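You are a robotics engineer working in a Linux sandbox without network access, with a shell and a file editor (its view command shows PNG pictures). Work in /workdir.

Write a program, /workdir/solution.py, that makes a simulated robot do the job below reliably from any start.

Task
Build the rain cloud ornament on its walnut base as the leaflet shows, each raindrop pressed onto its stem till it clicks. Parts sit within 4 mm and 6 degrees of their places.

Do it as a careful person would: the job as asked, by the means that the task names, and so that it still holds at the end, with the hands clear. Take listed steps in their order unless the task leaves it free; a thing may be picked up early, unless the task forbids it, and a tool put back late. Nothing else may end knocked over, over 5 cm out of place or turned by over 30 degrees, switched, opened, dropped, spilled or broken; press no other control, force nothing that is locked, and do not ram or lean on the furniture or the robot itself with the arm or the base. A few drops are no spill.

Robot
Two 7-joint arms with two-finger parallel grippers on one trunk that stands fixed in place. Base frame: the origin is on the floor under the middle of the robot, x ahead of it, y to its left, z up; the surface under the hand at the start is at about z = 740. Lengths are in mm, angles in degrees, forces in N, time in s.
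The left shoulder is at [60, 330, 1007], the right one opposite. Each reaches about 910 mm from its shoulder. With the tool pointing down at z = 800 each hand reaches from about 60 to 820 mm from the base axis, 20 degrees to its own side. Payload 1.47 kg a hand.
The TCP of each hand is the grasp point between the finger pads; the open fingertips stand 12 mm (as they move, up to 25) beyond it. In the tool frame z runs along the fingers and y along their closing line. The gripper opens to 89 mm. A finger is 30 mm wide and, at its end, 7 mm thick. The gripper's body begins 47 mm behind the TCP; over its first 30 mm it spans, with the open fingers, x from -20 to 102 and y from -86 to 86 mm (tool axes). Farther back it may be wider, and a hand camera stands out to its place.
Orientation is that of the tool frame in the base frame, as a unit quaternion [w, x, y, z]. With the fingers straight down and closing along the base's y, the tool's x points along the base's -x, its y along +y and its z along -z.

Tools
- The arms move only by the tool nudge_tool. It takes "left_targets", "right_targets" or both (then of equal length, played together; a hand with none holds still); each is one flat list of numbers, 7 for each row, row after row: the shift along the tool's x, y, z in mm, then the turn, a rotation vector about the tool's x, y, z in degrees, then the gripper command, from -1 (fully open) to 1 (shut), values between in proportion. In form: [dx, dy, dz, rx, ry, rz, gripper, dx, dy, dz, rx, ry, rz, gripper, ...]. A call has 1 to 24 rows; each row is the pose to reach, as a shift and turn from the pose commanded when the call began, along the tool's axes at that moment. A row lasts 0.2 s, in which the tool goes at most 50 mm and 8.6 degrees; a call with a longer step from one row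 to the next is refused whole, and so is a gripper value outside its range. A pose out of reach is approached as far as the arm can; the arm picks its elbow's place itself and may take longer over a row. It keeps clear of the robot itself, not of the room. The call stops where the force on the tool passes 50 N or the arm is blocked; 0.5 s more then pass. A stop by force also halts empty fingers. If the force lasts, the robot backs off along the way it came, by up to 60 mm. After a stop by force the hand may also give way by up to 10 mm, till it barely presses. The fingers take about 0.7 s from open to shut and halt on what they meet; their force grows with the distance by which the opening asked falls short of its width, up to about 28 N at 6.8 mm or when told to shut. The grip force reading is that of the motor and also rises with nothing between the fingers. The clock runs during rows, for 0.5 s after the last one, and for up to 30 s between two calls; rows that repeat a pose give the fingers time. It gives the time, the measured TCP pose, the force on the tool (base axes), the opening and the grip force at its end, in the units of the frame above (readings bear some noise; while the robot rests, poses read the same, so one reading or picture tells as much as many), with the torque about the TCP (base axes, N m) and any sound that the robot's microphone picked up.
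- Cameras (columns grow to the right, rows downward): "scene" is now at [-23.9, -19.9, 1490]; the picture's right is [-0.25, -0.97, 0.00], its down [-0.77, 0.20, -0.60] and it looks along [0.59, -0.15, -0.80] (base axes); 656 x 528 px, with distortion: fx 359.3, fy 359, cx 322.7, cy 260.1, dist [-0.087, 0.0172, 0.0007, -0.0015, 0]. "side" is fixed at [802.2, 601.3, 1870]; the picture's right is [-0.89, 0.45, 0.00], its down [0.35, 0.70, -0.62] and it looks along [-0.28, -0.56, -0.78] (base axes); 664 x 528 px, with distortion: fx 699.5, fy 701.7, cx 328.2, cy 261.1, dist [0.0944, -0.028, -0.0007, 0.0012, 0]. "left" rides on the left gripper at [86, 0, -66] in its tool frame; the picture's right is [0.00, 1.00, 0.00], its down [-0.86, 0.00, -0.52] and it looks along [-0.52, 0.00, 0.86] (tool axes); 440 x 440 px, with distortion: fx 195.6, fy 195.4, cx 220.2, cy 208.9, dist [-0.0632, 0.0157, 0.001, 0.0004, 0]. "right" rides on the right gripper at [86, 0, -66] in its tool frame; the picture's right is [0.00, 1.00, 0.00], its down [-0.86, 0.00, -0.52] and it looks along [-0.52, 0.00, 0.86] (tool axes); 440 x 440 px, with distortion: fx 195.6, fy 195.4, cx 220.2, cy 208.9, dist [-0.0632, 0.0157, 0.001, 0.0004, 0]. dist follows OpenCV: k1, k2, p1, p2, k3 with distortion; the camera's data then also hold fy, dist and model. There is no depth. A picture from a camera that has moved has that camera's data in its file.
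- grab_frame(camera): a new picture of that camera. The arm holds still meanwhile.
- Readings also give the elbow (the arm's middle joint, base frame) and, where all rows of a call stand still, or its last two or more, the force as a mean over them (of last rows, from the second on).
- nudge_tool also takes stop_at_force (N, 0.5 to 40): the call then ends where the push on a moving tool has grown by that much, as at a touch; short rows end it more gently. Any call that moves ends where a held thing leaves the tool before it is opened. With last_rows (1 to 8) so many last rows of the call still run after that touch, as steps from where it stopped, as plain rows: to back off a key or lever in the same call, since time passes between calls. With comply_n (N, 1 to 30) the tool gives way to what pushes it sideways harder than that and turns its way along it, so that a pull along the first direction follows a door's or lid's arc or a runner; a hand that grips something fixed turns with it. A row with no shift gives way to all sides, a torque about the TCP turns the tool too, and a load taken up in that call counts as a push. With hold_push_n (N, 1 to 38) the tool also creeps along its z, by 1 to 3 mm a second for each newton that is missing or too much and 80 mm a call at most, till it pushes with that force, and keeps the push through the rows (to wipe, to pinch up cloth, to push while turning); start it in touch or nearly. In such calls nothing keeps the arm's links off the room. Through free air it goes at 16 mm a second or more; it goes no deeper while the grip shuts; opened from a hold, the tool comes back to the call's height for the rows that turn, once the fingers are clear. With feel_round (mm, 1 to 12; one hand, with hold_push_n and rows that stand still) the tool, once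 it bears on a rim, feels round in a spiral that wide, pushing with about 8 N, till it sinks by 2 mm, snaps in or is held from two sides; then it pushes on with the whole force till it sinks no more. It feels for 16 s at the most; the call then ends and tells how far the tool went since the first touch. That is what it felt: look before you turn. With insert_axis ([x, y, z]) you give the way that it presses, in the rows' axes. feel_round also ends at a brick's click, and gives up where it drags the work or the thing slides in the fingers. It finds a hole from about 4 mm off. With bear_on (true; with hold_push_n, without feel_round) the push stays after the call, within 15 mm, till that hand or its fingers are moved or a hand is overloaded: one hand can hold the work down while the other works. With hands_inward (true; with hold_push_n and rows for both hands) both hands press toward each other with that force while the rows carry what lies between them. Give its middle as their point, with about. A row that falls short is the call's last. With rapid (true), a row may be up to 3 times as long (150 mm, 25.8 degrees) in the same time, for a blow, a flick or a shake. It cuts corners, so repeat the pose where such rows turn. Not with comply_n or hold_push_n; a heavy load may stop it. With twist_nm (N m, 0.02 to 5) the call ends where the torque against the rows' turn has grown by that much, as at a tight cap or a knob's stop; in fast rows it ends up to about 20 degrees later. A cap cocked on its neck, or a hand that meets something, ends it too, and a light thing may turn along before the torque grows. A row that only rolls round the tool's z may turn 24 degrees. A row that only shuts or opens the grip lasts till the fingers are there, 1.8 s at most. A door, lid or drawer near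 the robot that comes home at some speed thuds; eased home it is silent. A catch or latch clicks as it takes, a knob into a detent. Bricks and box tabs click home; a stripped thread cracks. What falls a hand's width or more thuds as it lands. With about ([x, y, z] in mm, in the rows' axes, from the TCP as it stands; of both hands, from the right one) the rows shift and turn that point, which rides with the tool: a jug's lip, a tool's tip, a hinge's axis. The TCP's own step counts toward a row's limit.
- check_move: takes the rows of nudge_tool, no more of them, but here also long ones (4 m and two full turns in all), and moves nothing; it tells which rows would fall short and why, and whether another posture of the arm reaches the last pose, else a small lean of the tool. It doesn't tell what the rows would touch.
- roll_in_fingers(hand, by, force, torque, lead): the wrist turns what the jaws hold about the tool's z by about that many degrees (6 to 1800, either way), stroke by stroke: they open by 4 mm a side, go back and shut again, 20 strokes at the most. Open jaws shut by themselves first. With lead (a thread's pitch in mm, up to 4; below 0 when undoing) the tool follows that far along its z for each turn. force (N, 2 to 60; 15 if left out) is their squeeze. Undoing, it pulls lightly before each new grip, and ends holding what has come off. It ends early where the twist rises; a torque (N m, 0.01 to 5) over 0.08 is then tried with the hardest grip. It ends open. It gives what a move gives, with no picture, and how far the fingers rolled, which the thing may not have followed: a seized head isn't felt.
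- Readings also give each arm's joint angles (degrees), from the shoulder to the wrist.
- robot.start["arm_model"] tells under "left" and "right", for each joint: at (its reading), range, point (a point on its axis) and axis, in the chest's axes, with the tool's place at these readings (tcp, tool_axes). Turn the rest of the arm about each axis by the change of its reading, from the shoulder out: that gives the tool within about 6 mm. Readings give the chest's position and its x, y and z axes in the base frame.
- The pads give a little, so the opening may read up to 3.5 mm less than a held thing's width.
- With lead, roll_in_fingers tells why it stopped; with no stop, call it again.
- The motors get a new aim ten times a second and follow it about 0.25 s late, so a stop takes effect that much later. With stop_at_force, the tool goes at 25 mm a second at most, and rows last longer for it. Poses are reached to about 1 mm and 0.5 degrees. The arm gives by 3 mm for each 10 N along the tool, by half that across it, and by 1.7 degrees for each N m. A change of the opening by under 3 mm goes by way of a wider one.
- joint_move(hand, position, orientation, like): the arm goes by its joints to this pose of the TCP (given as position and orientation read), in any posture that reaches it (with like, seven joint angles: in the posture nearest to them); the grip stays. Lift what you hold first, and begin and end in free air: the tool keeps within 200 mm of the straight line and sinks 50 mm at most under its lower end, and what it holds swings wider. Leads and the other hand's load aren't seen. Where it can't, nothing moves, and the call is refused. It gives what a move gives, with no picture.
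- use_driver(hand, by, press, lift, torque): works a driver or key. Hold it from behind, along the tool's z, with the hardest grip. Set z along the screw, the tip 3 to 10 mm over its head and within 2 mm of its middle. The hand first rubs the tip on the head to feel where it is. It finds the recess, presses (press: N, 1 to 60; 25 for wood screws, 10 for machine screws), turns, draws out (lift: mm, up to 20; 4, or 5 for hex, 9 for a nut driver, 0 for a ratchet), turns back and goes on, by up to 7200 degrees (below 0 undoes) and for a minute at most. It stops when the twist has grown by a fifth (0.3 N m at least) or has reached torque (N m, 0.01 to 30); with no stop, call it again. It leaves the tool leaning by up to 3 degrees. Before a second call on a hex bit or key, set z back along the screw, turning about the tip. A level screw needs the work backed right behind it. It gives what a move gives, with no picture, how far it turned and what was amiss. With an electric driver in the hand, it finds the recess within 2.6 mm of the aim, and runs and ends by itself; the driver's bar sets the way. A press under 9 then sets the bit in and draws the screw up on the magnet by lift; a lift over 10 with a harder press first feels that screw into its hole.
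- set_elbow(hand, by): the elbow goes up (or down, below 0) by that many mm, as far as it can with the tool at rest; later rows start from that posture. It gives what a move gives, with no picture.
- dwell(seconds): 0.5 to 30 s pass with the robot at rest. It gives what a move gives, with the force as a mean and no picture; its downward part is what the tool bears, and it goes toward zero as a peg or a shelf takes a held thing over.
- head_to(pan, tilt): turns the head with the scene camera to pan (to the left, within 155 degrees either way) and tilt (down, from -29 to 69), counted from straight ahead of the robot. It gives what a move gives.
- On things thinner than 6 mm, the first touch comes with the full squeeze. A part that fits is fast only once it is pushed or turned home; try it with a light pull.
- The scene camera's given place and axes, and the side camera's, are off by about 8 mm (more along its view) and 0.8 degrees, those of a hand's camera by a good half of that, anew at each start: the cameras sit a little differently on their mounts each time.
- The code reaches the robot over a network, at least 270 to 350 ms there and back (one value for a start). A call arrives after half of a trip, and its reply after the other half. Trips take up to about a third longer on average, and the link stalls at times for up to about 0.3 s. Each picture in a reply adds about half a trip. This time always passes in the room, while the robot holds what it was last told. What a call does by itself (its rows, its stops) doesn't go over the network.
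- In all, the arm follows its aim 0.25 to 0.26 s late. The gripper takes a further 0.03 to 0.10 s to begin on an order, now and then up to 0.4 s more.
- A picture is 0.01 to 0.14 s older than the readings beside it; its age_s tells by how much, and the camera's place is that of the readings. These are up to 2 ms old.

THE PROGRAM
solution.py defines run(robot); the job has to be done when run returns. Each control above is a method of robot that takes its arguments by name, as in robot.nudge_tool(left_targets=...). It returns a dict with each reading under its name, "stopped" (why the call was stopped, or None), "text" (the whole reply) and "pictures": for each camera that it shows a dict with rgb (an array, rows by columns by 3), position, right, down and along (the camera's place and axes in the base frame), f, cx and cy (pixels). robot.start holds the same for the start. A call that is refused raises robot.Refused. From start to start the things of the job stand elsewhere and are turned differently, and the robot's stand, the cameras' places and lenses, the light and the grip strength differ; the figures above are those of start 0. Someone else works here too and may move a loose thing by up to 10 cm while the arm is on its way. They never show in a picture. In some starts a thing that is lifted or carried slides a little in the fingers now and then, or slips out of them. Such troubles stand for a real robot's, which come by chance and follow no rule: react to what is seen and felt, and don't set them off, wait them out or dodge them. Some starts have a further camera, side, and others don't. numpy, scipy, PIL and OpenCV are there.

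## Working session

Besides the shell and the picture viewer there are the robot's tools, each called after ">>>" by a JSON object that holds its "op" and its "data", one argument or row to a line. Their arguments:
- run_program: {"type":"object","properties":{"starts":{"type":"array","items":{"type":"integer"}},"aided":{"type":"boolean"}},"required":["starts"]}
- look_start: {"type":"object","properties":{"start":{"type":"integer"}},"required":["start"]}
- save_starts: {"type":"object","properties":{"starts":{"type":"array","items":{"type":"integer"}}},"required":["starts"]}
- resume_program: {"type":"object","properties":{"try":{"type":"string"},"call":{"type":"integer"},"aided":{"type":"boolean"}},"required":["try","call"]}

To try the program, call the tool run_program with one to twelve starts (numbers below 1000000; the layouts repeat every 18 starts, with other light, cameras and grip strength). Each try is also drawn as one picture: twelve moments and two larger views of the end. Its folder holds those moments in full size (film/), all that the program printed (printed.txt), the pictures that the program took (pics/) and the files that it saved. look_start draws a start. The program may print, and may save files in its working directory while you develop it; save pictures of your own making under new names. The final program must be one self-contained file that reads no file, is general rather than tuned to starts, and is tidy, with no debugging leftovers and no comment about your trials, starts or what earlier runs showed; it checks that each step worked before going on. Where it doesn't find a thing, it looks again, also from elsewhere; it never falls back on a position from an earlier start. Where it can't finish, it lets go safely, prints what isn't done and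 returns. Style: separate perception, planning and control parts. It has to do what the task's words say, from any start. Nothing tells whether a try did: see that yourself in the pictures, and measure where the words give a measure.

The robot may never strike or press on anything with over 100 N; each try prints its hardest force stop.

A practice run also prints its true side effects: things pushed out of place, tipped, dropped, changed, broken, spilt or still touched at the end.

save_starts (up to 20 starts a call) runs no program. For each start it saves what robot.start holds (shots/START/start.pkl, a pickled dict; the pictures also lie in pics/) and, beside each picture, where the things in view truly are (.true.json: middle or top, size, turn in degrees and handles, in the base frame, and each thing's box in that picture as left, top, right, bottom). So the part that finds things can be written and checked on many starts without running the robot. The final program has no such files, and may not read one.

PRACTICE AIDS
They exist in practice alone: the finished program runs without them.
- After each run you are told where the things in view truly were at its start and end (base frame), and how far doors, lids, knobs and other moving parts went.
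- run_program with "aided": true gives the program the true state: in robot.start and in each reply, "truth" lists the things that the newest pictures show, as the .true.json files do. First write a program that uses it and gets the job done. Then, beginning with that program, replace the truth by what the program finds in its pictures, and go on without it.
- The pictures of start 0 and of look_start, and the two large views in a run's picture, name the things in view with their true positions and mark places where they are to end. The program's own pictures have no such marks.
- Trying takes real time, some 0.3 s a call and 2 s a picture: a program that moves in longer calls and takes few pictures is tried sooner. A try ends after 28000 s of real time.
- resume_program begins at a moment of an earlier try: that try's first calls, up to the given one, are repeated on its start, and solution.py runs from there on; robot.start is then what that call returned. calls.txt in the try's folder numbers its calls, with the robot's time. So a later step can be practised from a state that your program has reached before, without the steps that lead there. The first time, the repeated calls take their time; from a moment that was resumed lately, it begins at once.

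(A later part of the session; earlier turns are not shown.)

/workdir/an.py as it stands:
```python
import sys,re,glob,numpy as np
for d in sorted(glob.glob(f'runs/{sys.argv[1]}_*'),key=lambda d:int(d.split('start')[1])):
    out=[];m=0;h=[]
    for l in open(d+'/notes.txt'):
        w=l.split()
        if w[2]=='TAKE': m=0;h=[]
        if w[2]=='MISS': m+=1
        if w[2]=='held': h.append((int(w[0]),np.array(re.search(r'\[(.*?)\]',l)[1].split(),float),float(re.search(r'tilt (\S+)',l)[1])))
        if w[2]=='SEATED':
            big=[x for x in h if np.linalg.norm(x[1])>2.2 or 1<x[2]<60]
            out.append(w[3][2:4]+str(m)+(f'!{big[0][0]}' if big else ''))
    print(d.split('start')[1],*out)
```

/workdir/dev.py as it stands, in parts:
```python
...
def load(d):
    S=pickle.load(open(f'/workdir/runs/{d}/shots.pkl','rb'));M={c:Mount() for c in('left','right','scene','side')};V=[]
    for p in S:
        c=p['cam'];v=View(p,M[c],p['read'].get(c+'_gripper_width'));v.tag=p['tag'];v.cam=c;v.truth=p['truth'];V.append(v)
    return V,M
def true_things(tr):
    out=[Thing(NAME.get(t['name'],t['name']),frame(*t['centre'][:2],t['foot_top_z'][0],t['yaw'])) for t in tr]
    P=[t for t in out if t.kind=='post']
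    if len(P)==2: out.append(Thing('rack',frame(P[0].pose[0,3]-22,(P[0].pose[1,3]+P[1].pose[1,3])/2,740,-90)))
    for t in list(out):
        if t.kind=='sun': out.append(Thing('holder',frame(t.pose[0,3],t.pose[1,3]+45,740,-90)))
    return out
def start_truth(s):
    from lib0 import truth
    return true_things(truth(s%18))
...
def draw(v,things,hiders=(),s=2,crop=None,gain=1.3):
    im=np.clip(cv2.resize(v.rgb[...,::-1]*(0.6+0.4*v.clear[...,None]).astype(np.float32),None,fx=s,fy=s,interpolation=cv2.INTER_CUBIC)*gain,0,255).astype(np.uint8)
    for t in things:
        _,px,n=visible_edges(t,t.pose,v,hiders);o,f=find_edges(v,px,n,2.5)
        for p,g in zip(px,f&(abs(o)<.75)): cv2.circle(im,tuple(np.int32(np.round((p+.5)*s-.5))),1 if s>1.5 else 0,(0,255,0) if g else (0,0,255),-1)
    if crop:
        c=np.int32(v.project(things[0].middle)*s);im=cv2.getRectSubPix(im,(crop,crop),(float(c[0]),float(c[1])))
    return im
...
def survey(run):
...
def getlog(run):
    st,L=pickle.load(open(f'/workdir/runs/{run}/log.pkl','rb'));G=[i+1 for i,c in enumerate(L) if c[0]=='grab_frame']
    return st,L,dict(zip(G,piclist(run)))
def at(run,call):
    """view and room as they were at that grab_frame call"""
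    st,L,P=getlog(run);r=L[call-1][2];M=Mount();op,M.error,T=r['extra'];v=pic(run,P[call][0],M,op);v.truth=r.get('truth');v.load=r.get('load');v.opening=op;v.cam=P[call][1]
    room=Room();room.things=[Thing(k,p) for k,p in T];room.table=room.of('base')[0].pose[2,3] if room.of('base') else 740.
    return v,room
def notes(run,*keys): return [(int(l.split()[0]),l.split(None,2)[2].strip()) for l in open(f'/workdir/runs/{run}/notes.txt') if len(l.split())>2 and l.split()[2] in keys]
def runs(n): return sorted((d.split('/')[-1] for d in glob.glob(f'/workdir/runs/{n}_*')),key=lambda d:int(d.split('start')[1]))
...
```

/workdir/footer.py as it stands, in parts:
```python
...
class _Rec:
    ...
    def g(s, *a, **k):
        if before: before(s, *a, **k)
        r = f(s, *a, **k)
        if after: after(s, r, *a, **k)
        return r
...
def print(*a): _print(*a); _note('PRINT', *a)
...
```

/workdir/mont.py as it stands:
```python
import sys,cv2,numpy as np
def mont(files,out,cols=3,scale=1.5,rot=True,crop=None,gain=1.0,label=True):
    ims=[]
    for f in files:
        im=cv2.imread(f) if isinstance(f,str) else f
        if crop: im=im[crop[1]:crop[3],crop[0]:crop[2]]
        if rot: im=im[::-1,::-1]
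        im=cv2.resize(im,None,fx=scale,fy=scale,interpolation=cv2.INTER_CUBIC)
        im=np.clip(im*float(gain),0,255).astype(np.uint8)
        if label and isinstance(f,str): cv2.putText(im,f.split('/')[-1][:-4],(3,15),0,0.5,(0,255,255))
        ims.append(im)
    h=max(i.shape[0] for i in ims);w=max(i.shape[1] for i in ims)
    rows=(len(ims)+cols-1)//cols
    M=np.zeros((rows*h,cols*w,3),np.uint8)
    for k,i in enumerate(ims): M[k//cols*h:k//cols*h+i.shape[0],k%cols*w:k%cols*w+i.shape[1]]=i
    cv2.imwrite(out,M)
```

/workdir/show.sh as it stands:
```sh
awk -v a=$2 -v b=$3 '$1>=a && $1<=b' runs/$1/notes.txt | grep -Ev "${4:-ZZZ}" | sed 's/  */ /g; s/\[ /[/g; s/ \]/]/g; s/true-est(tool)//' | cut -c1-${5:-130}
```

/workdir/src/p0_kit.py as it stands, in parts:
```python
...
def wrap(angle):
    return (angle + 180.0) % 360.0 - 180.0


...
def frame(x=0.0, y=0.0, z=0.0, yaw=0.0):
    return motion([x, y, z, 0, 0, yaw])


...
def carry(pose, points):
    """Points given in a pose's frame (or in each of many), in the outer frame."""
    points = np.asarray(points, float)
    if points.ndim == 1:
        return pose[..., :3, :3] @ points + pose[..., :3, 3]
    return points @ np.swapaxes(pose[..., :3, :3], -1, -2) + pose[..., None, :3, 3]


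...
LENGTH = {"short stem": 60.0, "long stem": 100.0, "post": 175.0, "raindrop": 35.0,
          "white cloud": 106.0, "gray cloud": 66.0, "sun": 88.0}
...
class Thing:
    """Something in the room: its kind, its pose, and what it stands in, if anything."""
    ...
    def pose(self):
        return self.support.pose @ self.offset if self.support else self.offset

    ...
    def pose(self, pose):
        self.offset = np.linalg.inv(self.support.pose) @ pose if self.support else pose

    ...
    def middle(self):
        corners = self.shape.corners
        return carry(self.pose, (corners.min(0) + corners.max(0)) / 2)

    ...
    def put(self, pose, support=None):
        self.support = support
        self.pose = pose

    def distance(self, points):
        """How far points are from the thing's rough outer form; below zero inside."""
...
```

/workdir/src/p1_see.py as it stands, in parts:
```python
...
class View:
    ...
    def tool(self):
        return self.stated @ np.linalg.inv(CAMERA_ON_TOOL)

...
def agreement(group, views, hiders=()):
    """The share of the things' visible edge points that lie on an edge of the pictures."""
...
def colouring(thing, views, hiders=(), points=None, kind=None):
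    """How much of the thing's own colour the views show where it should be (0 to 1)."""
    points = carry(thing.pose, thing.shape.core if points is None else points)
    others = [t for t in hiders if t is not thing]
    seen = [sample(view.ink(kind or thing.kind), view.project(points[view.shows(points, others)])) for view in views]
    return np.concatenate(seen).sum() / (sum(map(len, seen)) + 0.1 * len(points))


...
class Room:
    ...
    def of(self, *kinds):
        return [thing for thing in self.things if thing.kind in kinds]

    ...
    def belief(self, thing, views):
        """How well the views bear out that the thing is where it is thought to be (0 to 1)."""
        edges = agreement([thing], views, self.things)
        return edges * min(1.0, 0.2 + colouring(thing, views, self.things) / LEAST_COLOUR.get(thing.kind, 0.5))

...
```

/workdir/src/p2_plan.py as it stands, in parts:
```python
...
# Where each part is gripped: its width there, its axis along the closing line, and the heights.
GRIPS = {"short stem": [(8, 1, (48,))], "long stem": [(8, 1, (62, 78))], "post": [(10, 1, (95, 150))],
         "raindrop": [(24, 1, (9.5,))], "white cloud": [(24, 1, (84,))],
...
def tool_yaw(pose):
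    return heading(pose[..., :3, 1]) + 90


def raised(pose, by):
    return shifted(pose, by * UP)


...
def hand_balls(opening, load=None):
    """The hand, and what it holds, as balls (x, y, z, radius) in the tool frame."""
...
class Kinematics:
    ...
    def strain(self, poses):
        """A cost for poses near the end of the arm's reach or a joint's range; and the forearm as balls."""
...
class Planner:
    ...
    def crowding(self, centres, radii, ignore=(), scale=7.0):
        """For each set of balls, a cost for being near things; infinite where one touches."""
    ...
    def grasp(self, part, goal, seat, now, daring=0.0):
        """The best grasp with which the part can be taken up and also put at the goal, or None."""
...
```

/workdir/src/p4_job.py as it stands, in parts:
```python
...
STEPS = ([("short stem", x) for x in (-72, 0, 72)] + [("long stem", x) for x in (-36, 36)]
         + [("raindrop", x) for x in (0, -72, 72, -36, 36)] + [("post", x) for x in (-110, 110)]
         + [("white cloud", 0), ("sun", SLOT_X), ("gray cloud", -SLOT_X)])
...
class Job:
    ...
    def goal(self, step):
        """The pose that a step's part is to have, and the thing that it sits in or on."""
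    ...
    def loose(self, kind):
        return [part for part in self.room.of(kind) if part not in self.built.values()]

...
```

```bash
cd /workdir && for s in 14 17; do n=$(grep -m1 "slipped" runs/011_start$s/notes.txt | cut -d' ' -f1); ./show.sh 011_start$s $((n-9)) $((n+1)) track; done; grep -E "SEARCH|FOUND" runs/011_start{14,17}/notes.txt | cut -d: -f2- | sed 's/  */ /g' | cut -c1-190; grep -B3 -m1 "no free" runs/011_start{8,10}/notes.txt | cut -c15-150; python - <<'EOF'
from dev import *
for s in (14,17):
    st,L,P=getlog(f'011_start{s}')
    for i,(n,k,r) in enumerate(L):
        if isinstance(r,dict) and 'left the tool' in (r.get('stopped') or ''): print(i+1,r['stopped'],len(k['right_targets'])//7,L[i-1][2].get('right_position'),r['right_position'],r['right_gripper_width'],r.get('heard'),L[i+1][2].get('heard'))
EOF
```

```text
226 t403 SEATED ('raindrop', -72) [568. -149. 876.] yaw-89 tilt0 [11 18 9 108 -3 52 111]
226 t403 TAKE r raindrop [365. -7. 766.] yaw-46 tilt0 cost0.6
230 t413 feel 4 [-0.4 0.3 0.3] [-1.2, 0.4, -0.5] 
232 t415 held raindrop  [0.5 0.7 -0.5] tilt 0 w 23.8 27.8
234 t422 STOP stopped in row 13 (right hand): the held thing left the tool
234 t422 HEARD thud
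234 t422 PRINT raindrop at +72 mm: the raindrop slipped out of the fingers
193 t374 SEATED ('raindrop', -36) [568. -156. 915.] yaw-77 tilt-15 [8 15 5 106 16 58 81]
193 t374 TAKE r raindrop [698. 65. 769.] yaw74 tilt15 cost2.2
198 t389 feel 4 [-0.4 -0.6 -0.6] [-0.1, 0.1, -0.2] 
200 t391 held raindrop  [1.5 -0.3 -0.1] tilt 0 w 23.6 27.8
201 t394 PRINT raindrop at +36 mm: the raindrop slipped out of the fingers
274 t492 SEARCH raindrop [514.8 135.9 757.6]
329 t630 FOUND [ 637.5 -775.2 749.9] [0.91, 0.31, -0.28] {'name': 'raindrop', 'centre': [637.0, -776.0, 750.0], 'size': [24.0, 24.0, 35.0], 'yaw': 126.0, 'tilt': 106, 'foot_top_z': [728.0, 7
332 t636 SEARCH raindrop [ 637.5 -775.2 749.9]
344 t668 FOUND [ 637.5 -775.2 749.9] [0.9, 0.33, -0.28] {'name': 'raindrop', 'centre': [637.0, -776.0, 750.0], 'size': [24.0, 24.0, 35.0], 'yaw': 126.0, 'tilt': 106, 'foot_top_z': [728.0, 77
347 t674 SEARCH raindrop [ 637.5 -775.2 749.9]
359 t707 FOUND [ 637.5 -775.3 749.9] [0.91, 0.32, -0.28] {'name': 'raindrop', 'centre': [637.0, -776.0, 750.0], 'size': [24.0, 24.0, 35.0], 'yaw': 126.0, 'tilt': 106, 'foot_top_z': [728.0, 7
362 t714 SEARCH raindrop [ 637.5 -775.3 749.9]
374 t747 FOUND [ 637.6 -775.3 749.9] [0.91, 0.32, -0.28] {'name': 'raindrop', 'centre': [637.0, -776.0, 750.0], 'size': [24.0, 24.0, 35.0], 'yaw': 126.0, 'tilt': 106, 'foot_top_z': [728.0, 7
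204 t399 SEARCH raindrop [697.5 63.1 820.1]
214 t420 FOUND [667.9 -94.5 749.8] [-0.95, -0.13, -0.28] {'name': 'raindrop', 'centre': [668.0, -93.0, 750.0], 'size': [24.0, 24.0, 35.0], 'yaw': -86.0, 'tilt': 106, 'foot_top_z': [730.0, 76
8/notes.txt-189 t367 feel 3 [-0.2  0.1  1.4] [1.0, -1.1, -0.3] stop
8/notes.txt-192 t370 SEATED ('raindrop', -36) [ 587. -163.  913.] yaw93 tilt0 [  3  19  15 101  -5  59 -72]
8/notes.txt-192 t370 TAKE l raindrop [677. 175. 767.] yaw-89 tilt-7 cost2.9
8/notes.txt:193 t377 PRINT raindrop at +36 mm: there is no free way for the hand

10/notes.txt-352 t551 feel 3 [-0.2 -0.2  1.4] [-0.7, -0.4, 0.2] stop
10/notes.txt-355 t554 SEATED ('raindrop', 72) [ 421. -424.  875.] yaw-86 tilt-30 [-24   1  -4 132  27  66  41]
10/notes.txt-355 t554 TAKE l raindrop [731.  89. 768.] yaw62 tilt-7 cost6.1
10/notes.txt:356 t559 PRINT raindrop at -36 mm: there is no free way for the hand
234 stopped in row 13 (right hand): the held thing left the tool; the commanded pose is now the measured one 17 [364.1, -8.1, 817.4] [520.8, -225.1, 916.4] 0.0 thud None
```

```bash
cd /workdir && cat >> dev.py <<'EOF'
def job_at(run,call):
    st,L,P=getlog(run)
    class Rb: start=st;Refused=KeyError
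    J=Job(Rb);R=J.room;R.__dict__.update(survey(run)[0].__dict__);R.things=at(run,max(c for c in P if c<=call))[1].things;J.base=R.of('base')[0]
    for t in R.things:
        for f in R.of('rack','holder'):
            if t.kind in LENGTH and t.upright and f.distance(t.pose[:3,3])<0: t.put(t.pose,f)
    for s in STEPS:
        try: g,sup=J.goal(s)
        except KeyError: break
        for t in R.of(s[0]):
            if np.linalg.norm(t.pose[:3,3]-g[:3,3])<5: J.built[s]=t;t.put(t.pose,sup)
    return J
tl=lambda p:f'{wrap(tool_yaw(p)):.0f}/{np.degrees(np.arcsin(p[2,0])):.0f}'
EOF
cat > t9.py <<'EOF'
from dev import *
np.set_printoptions(precision=1)
for run,c in (('011_start10',355),('011_start8',192)):
    J=job_at(run,c);a=J.helper;P=a.planner;print([(p.middle) for p in J.loose('raindrop')])
    p=max(J.loose('raindrop'),key=lambda p:p.middle[0]);g=P.grasp(p,frame(350,0,740),None,a.rest_pose)
    for h in (10,60,110,160,210,260):
        q=raised(g.pick,g.rise+h)[None];hb=hand_balls(g.opening);print(q[0,:3,3],tl(q[0]),P.kinematics.strain(q)[0],P.crowding(carry(q,hb[:,:3]),hb[:,3]),[(t.kind,round((t.distance(carry(q[0],hb[:,:3]))-hb[:,3]).min())) for t in J.room.things if (t.distance(carry(q[0],hb[:,:3]))-hb[:,3]).min()<15])
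EOF
python t9.py; grep -E "SEARCH|FOUND|TAKE|SEATED|PRINT" runs/011_start10/notes.txt | sed -n '13,30p' | cut -c1-120
```

```text
[array([730.1,  86.6, 758. ])]
[731.3  88.7 829.7] 62/-7 [4.1] [2.] [('post', 7)]
[731.3  88.7 879.7] 62/-7 [inf] [0.5] []
[731.3  88.7 929.7] 62/-7 [inf] [0.2] []
[731.3  88.7 979.7] 62/-7 [inf] [0.] []
[ 731.3   88.7 1029.7] 62/-7 [inf] [0.] []
[ 731.3   88.7 1079.7] 62/-7 [inf] [0.] []
[array([677.2, 176.9, 757. ])]
[677.3 174.5 828.8] -89/-7 [0.] [1.8] [('post', 12)]
[677.3 174.5 878.8] -89/-7 [0.] [0.9] []
[677.3 174.5 928.8] -89/-7 [0.] [0.6] []
[677.3 174.5 978.8] -89/-7 [0.1] [0.4] []
[ 677.3  174.5 1028.8] -89/-7 [0.3] [0.] []
[ 677.3  174.5 1078.8] -89/-7 [inf] [0.] []
304 t456 TAKE r raindrop [549.  18. 766.] yaw-59 tilt0 cost0.7
306 t462 PRINT raindrop at +0 mm: the raindrop is no longer where it was
309 t468 TAKE r raindrop [ 549. -125.  766.] yaw-29 tilt0 cost0.8
324 t493 SEATED ('raindrop', 0) [ 416. -349.  876.] yaw-86 tilt-0 [ -6 -14   3 148   1  46  81]
324 t493 TAKE r raindrop [ 761. -175.  768.] yaw-15 tilt7 cost0.9
339 t522 SEATED ('raindrop', -72) [ 410. -274.  875.] yaw-86 tilt8 [  4 -13   8 147  -7  47 103]
339 t522 TAKE r raindrop [777. -39. 771.] yaw-119 tilt-30 cost1.8
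355 t554 SEATED ('raindrop', 72) [ 421. -424.  875.] yaw-86 tilt-30 [-24   1  -4 132  27  66  41]
355 t554 TAKE l raindrop [731.  89. 768.] yaw62 tilt-7 cost6.1
356 t559 PRINT raindrop at -36 mm: there is no free way for the hand
356 t559 TAKE l raindrop [731.  89. 768.] yaw62 tilt-7 cost6.5
356 t559 PRINT raindrop at -36 mm: there is no free way for the hand
356 t559 TAKE l raindrop [731.  89. 768.] yaw62 tilt-7 cost6.5
356 t559 PRINT raindrop at -36 mm: there is no free way for the hand
356 t559 TAKE l raindrop [731.  89. 768.] yaw62 tilt-7 cost6.5
356 t559 PRINT raindrop at -36 mm: there is no free way for the hand
356 t559 PRINT Giving up: raindrop at -36 mm failed 4 times
356 t559 PRINT Not done: raindrop at -36 mm; raindrop at +36 mm; post at -110 mm; post at +110 mm; white cloud at +0 mm;
```

```bash
cd /workdir && cat > t9.py <<'EOF'
from dev import *
np.set_printoptions(precision=1)
for run in runs('011'):
    N=notes(run,'track');o=[];v,room=at(run,N[0][0])
    T=true_things(v.truth);tr=start_truth(int(run[9:]));rk=[t for t in tr if t.kind=='rack'][0];hd=[t for t in tr if t.kind=='holder'][0]
    p=room.of('rack')[0].pose[:3,3]-rk.pose[:3,3];s=f'{run[9:]} {p}'
    for c,l in N:
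        if 'rack' in l[6:10]:
            c2=min(k for k in getlog(run)[2] if k>c);s+=str((at(run,c2)[1].of('rack')[0].pose[:2,3]-rk.pose[:2,3]))
    print(re.sub(' +',' ',s),'hold',room.of('holder')[0].pose[:2,3]-hd.pose[:2,3])
ims=[]
for c,l in [x for x in notes('011_start10','track') if x[1][6:10]=='rack'][1:5]:
    v,room=at('011_start10',c);r2=at('011_start10',min(k for k in getlog('011_start10')[2] if k>c))[1]
    ims.append(draw(v,r2.of('rack')+r2.of('post','long stem','short stem'),r2.things,3,crop=560))
mont(ims,'pics/m.png',4,.8,rot=False)
EOF
python t9.py
```

```text
0 [-0.1 0.6 0.1][-0.1 0.8][-0.4 0.8][-0.4 0.9][-0.3 0.9][0.1 0.6][0.1 0.5][-0.1 0.7] hold [0.8 0.6]
2 [0.5 0.1 0.4][-2.1 0.3][0. 0.2][-0.1 -0. ][ 0.4 -0.2][-0.6 -0.1][ 0.4 -0.3][ 0.3 -0.3] hold [ 0.7 -0.3]
4 [0.9 0.7 0.5][-0.2 0.6][0.5 0.5][0.3 0.6][0.4 0.8][-0. 0.7][0.7 0.8][0.4 0.6] hold [0.8 0.3]
6 [ 0. -0.7 0. ][ 0.3 -0.5][ 0.5 -0.6][ 0.5 -0.4][ 0.2 -0.3][ 0.1 -0.5][ 0.2 -0.7][ 0.3 -0.6] hold [ 0.5 -0.8]
8 [ 1.2 1. -0.5][0.7 0.7][0.8 0.3][0.7 1. ][0.7 0.8][-0.2 1. ][0.8 0.1][0.8 0.6] hold [1.  0.6]
9 [-0.5 0.1 -0.1][-0.3 -0. ][-1.1 0.2][-0.4 0.2][-0.8 0.2][-0.5 0.2][-0.7 0. ][-0.5 0.4] hold [-0.4  0.1]
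10 [0.7 0.4 0.5][0.3 0.5][-2.1 0.6][0.4 0.3][0.5 0.6][-3.6 0.9] hold [0.6 0.3]
12 [ 0.3 0.1 -0.3][-0.6 0.2][ 0.1 -0.2][ 0.4 -0. ][-0.3 0.5][0.6 0.5][0.3 0.5][-0.3 0.5] hold [0.1 0.2]
13 [ 0. 0.4 -0. ][-0.5 0.1][-0.6 -0.3][-0.3 0.1][-0. 0.4][-0.8 0.2][-0.2 0.2][-0.7 0.8] hold [-0.  -0.1]
14 [0.4 1. 0.1][-0.4 0.5][-0.4 0.1][-0.2 0.5][0. 1.1][-0.3 0.4] hold [0.5 0.1]
15 [-0.4 1.3 0.5][-1.2 0.6][-1. 0.8][-1.1 0.7][-0.4 1. ][-0.8 0.5][-0.8 1.3][-0.8 1.1] hold [-0.7  0.9]
17 [ 0.5 -0.6 0. ][-1. -0.9][-0.4 -1.5][ 0. -0.4][ 0.5 -0.1][-0.9 -0.6][-0.6 -0.4][-0.8 -0.4] hold [-0.3 -1.2]
```

View /workdir/pics/m.png

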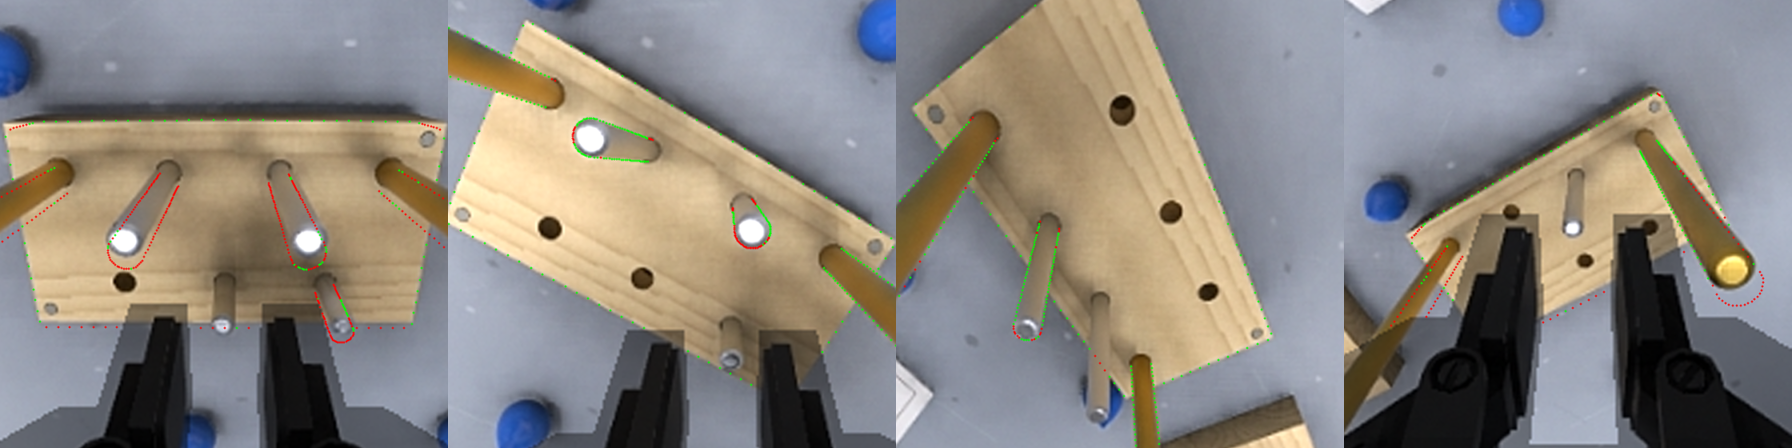

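```bash
cd /workdir
n=$(grep -m1 "missed the" runs/011_start0/notes.txt | cut -d' ' -f1); ./show.sh 011_start0 $((n-7)) $n; grep FOUND runs/011_start{0,6,9}/notes.txt | cut -c1-80;  cat > t9.py <<'EOF'
from dev import *
D=collections.defaultdict(list);ims=[]
for run in runs('011'):
    for c,l in notes(run,'SEATED'):
        v,room=at(run,c);t=room.things[-1];b=room.belief(t,[v]);p=t.pose;col=colouring(t,[v],room.things);ag=agreement([t],[v],room.things)
        t.pose=raised(p,8);D[t.kind].append((b,ag,col,agreement([t],[v],room.things)));t.pose=p
        if run=='011_start13' and (t.kind[0] in 'wgp' or '36' in l[:30] or 'sun' in l): ims.append(draw(v,[t],room.things,2,crop=400))
    for c,l in [x for x in notes(run,'held') if 'white' in x[1]][:1]:
        v,room=at(run,c);t=Thing('white cloud',v.tool@v.load[1]);p=t.pose;o=[room.belief(t,[v])]
        for x in (5,15,60): t.pose=p@frame(x);o.append(room.belief(t,[v]))
        D['held'].append(o);t.pose=p
        if run=='011_start13': ims.append(draw(v,[t],room.things,1,crop=400))
for k,a in D.items(): a=np.array(a);print(k,'min',a.min(0),'med',np.median(a,0),'max',a.max(0))
mont(ims,'pics/m.png',5,.8,rot=False)
EOF
python t9.py
```

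```text
214 t397 SEATED ('raindrop', 72) [353. -254. 875.] yaw12 tilt-7 [0 -19 13 151 5 55 -2]
214 t397 TAKE r raindrop [467. 200. 766.] yaw62 tilt0 cost0.6
216 t403 track raindrop True 1.00 [0.6 -0.2 0.] true-est [-0.5 -0.4 0.4]
218 t408 feel 4 [0.7 -0.4 0.6] [-0.9, 0.0, 0.6] 
219 t410 PRINT raindrop at -36 mm: the fingers missed the raindrop
runs/011_start0/notes.txt:249 t472 FOUND [511.5 121.5 757.6] [0.0, 0.0, 1.0] {'n
runs/011_start6/notes.txt:199 t410 FOUND [ 631.3 -295.4  757.5] [0.0, 0.0, 1.0] 
runs/011_start9/notes.txt:289 t543 FOUND [ 654.7 -442.8  792.9] [0.0, 0.0, 1.0] 
short stem min [0.08 0.11 0.   0.05] med [0.51 0.72 0.12 0.58] max [0.61 0.85 0.23 0.7 ]
long stem min [0.01 0.05 0.   0.03] med [0.19 0.78 0.01 0.7 ] max [0.84 0.98 0.35 0.84]
raindrop min [0.18 0.18 0.83 0.09] med [0.74 0.74 0.9  0.19] max [0.98 0.98 0.9  0.72]
post min [0.73 0.73 0.9  0.63] med [0.93 0.93 0.9  0.86] max [1.  1.  0.9 0.9]
white cloud min [0.16 0.17 0.01 0.28] med [0.58 0.78 0.21 0.35] max [0.86 0.86 0.42 0.46]
sun min [0.06 0.06 0.57 0.25] med [0.39 0.39 0.73 0.44] max [0.75 0.75 0.89 0.64]
gray cloud min [0.09 0.09 0.64 0.12] med [0.2  0.2  0.89 0.27] max [0.89 0.89 0.9  0.51]
held min [0.04 0.03 0.02 0.01] med [0.39 0.3  0.18 0.04] max [0.68 0.53 0.37 0.3 ]
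```

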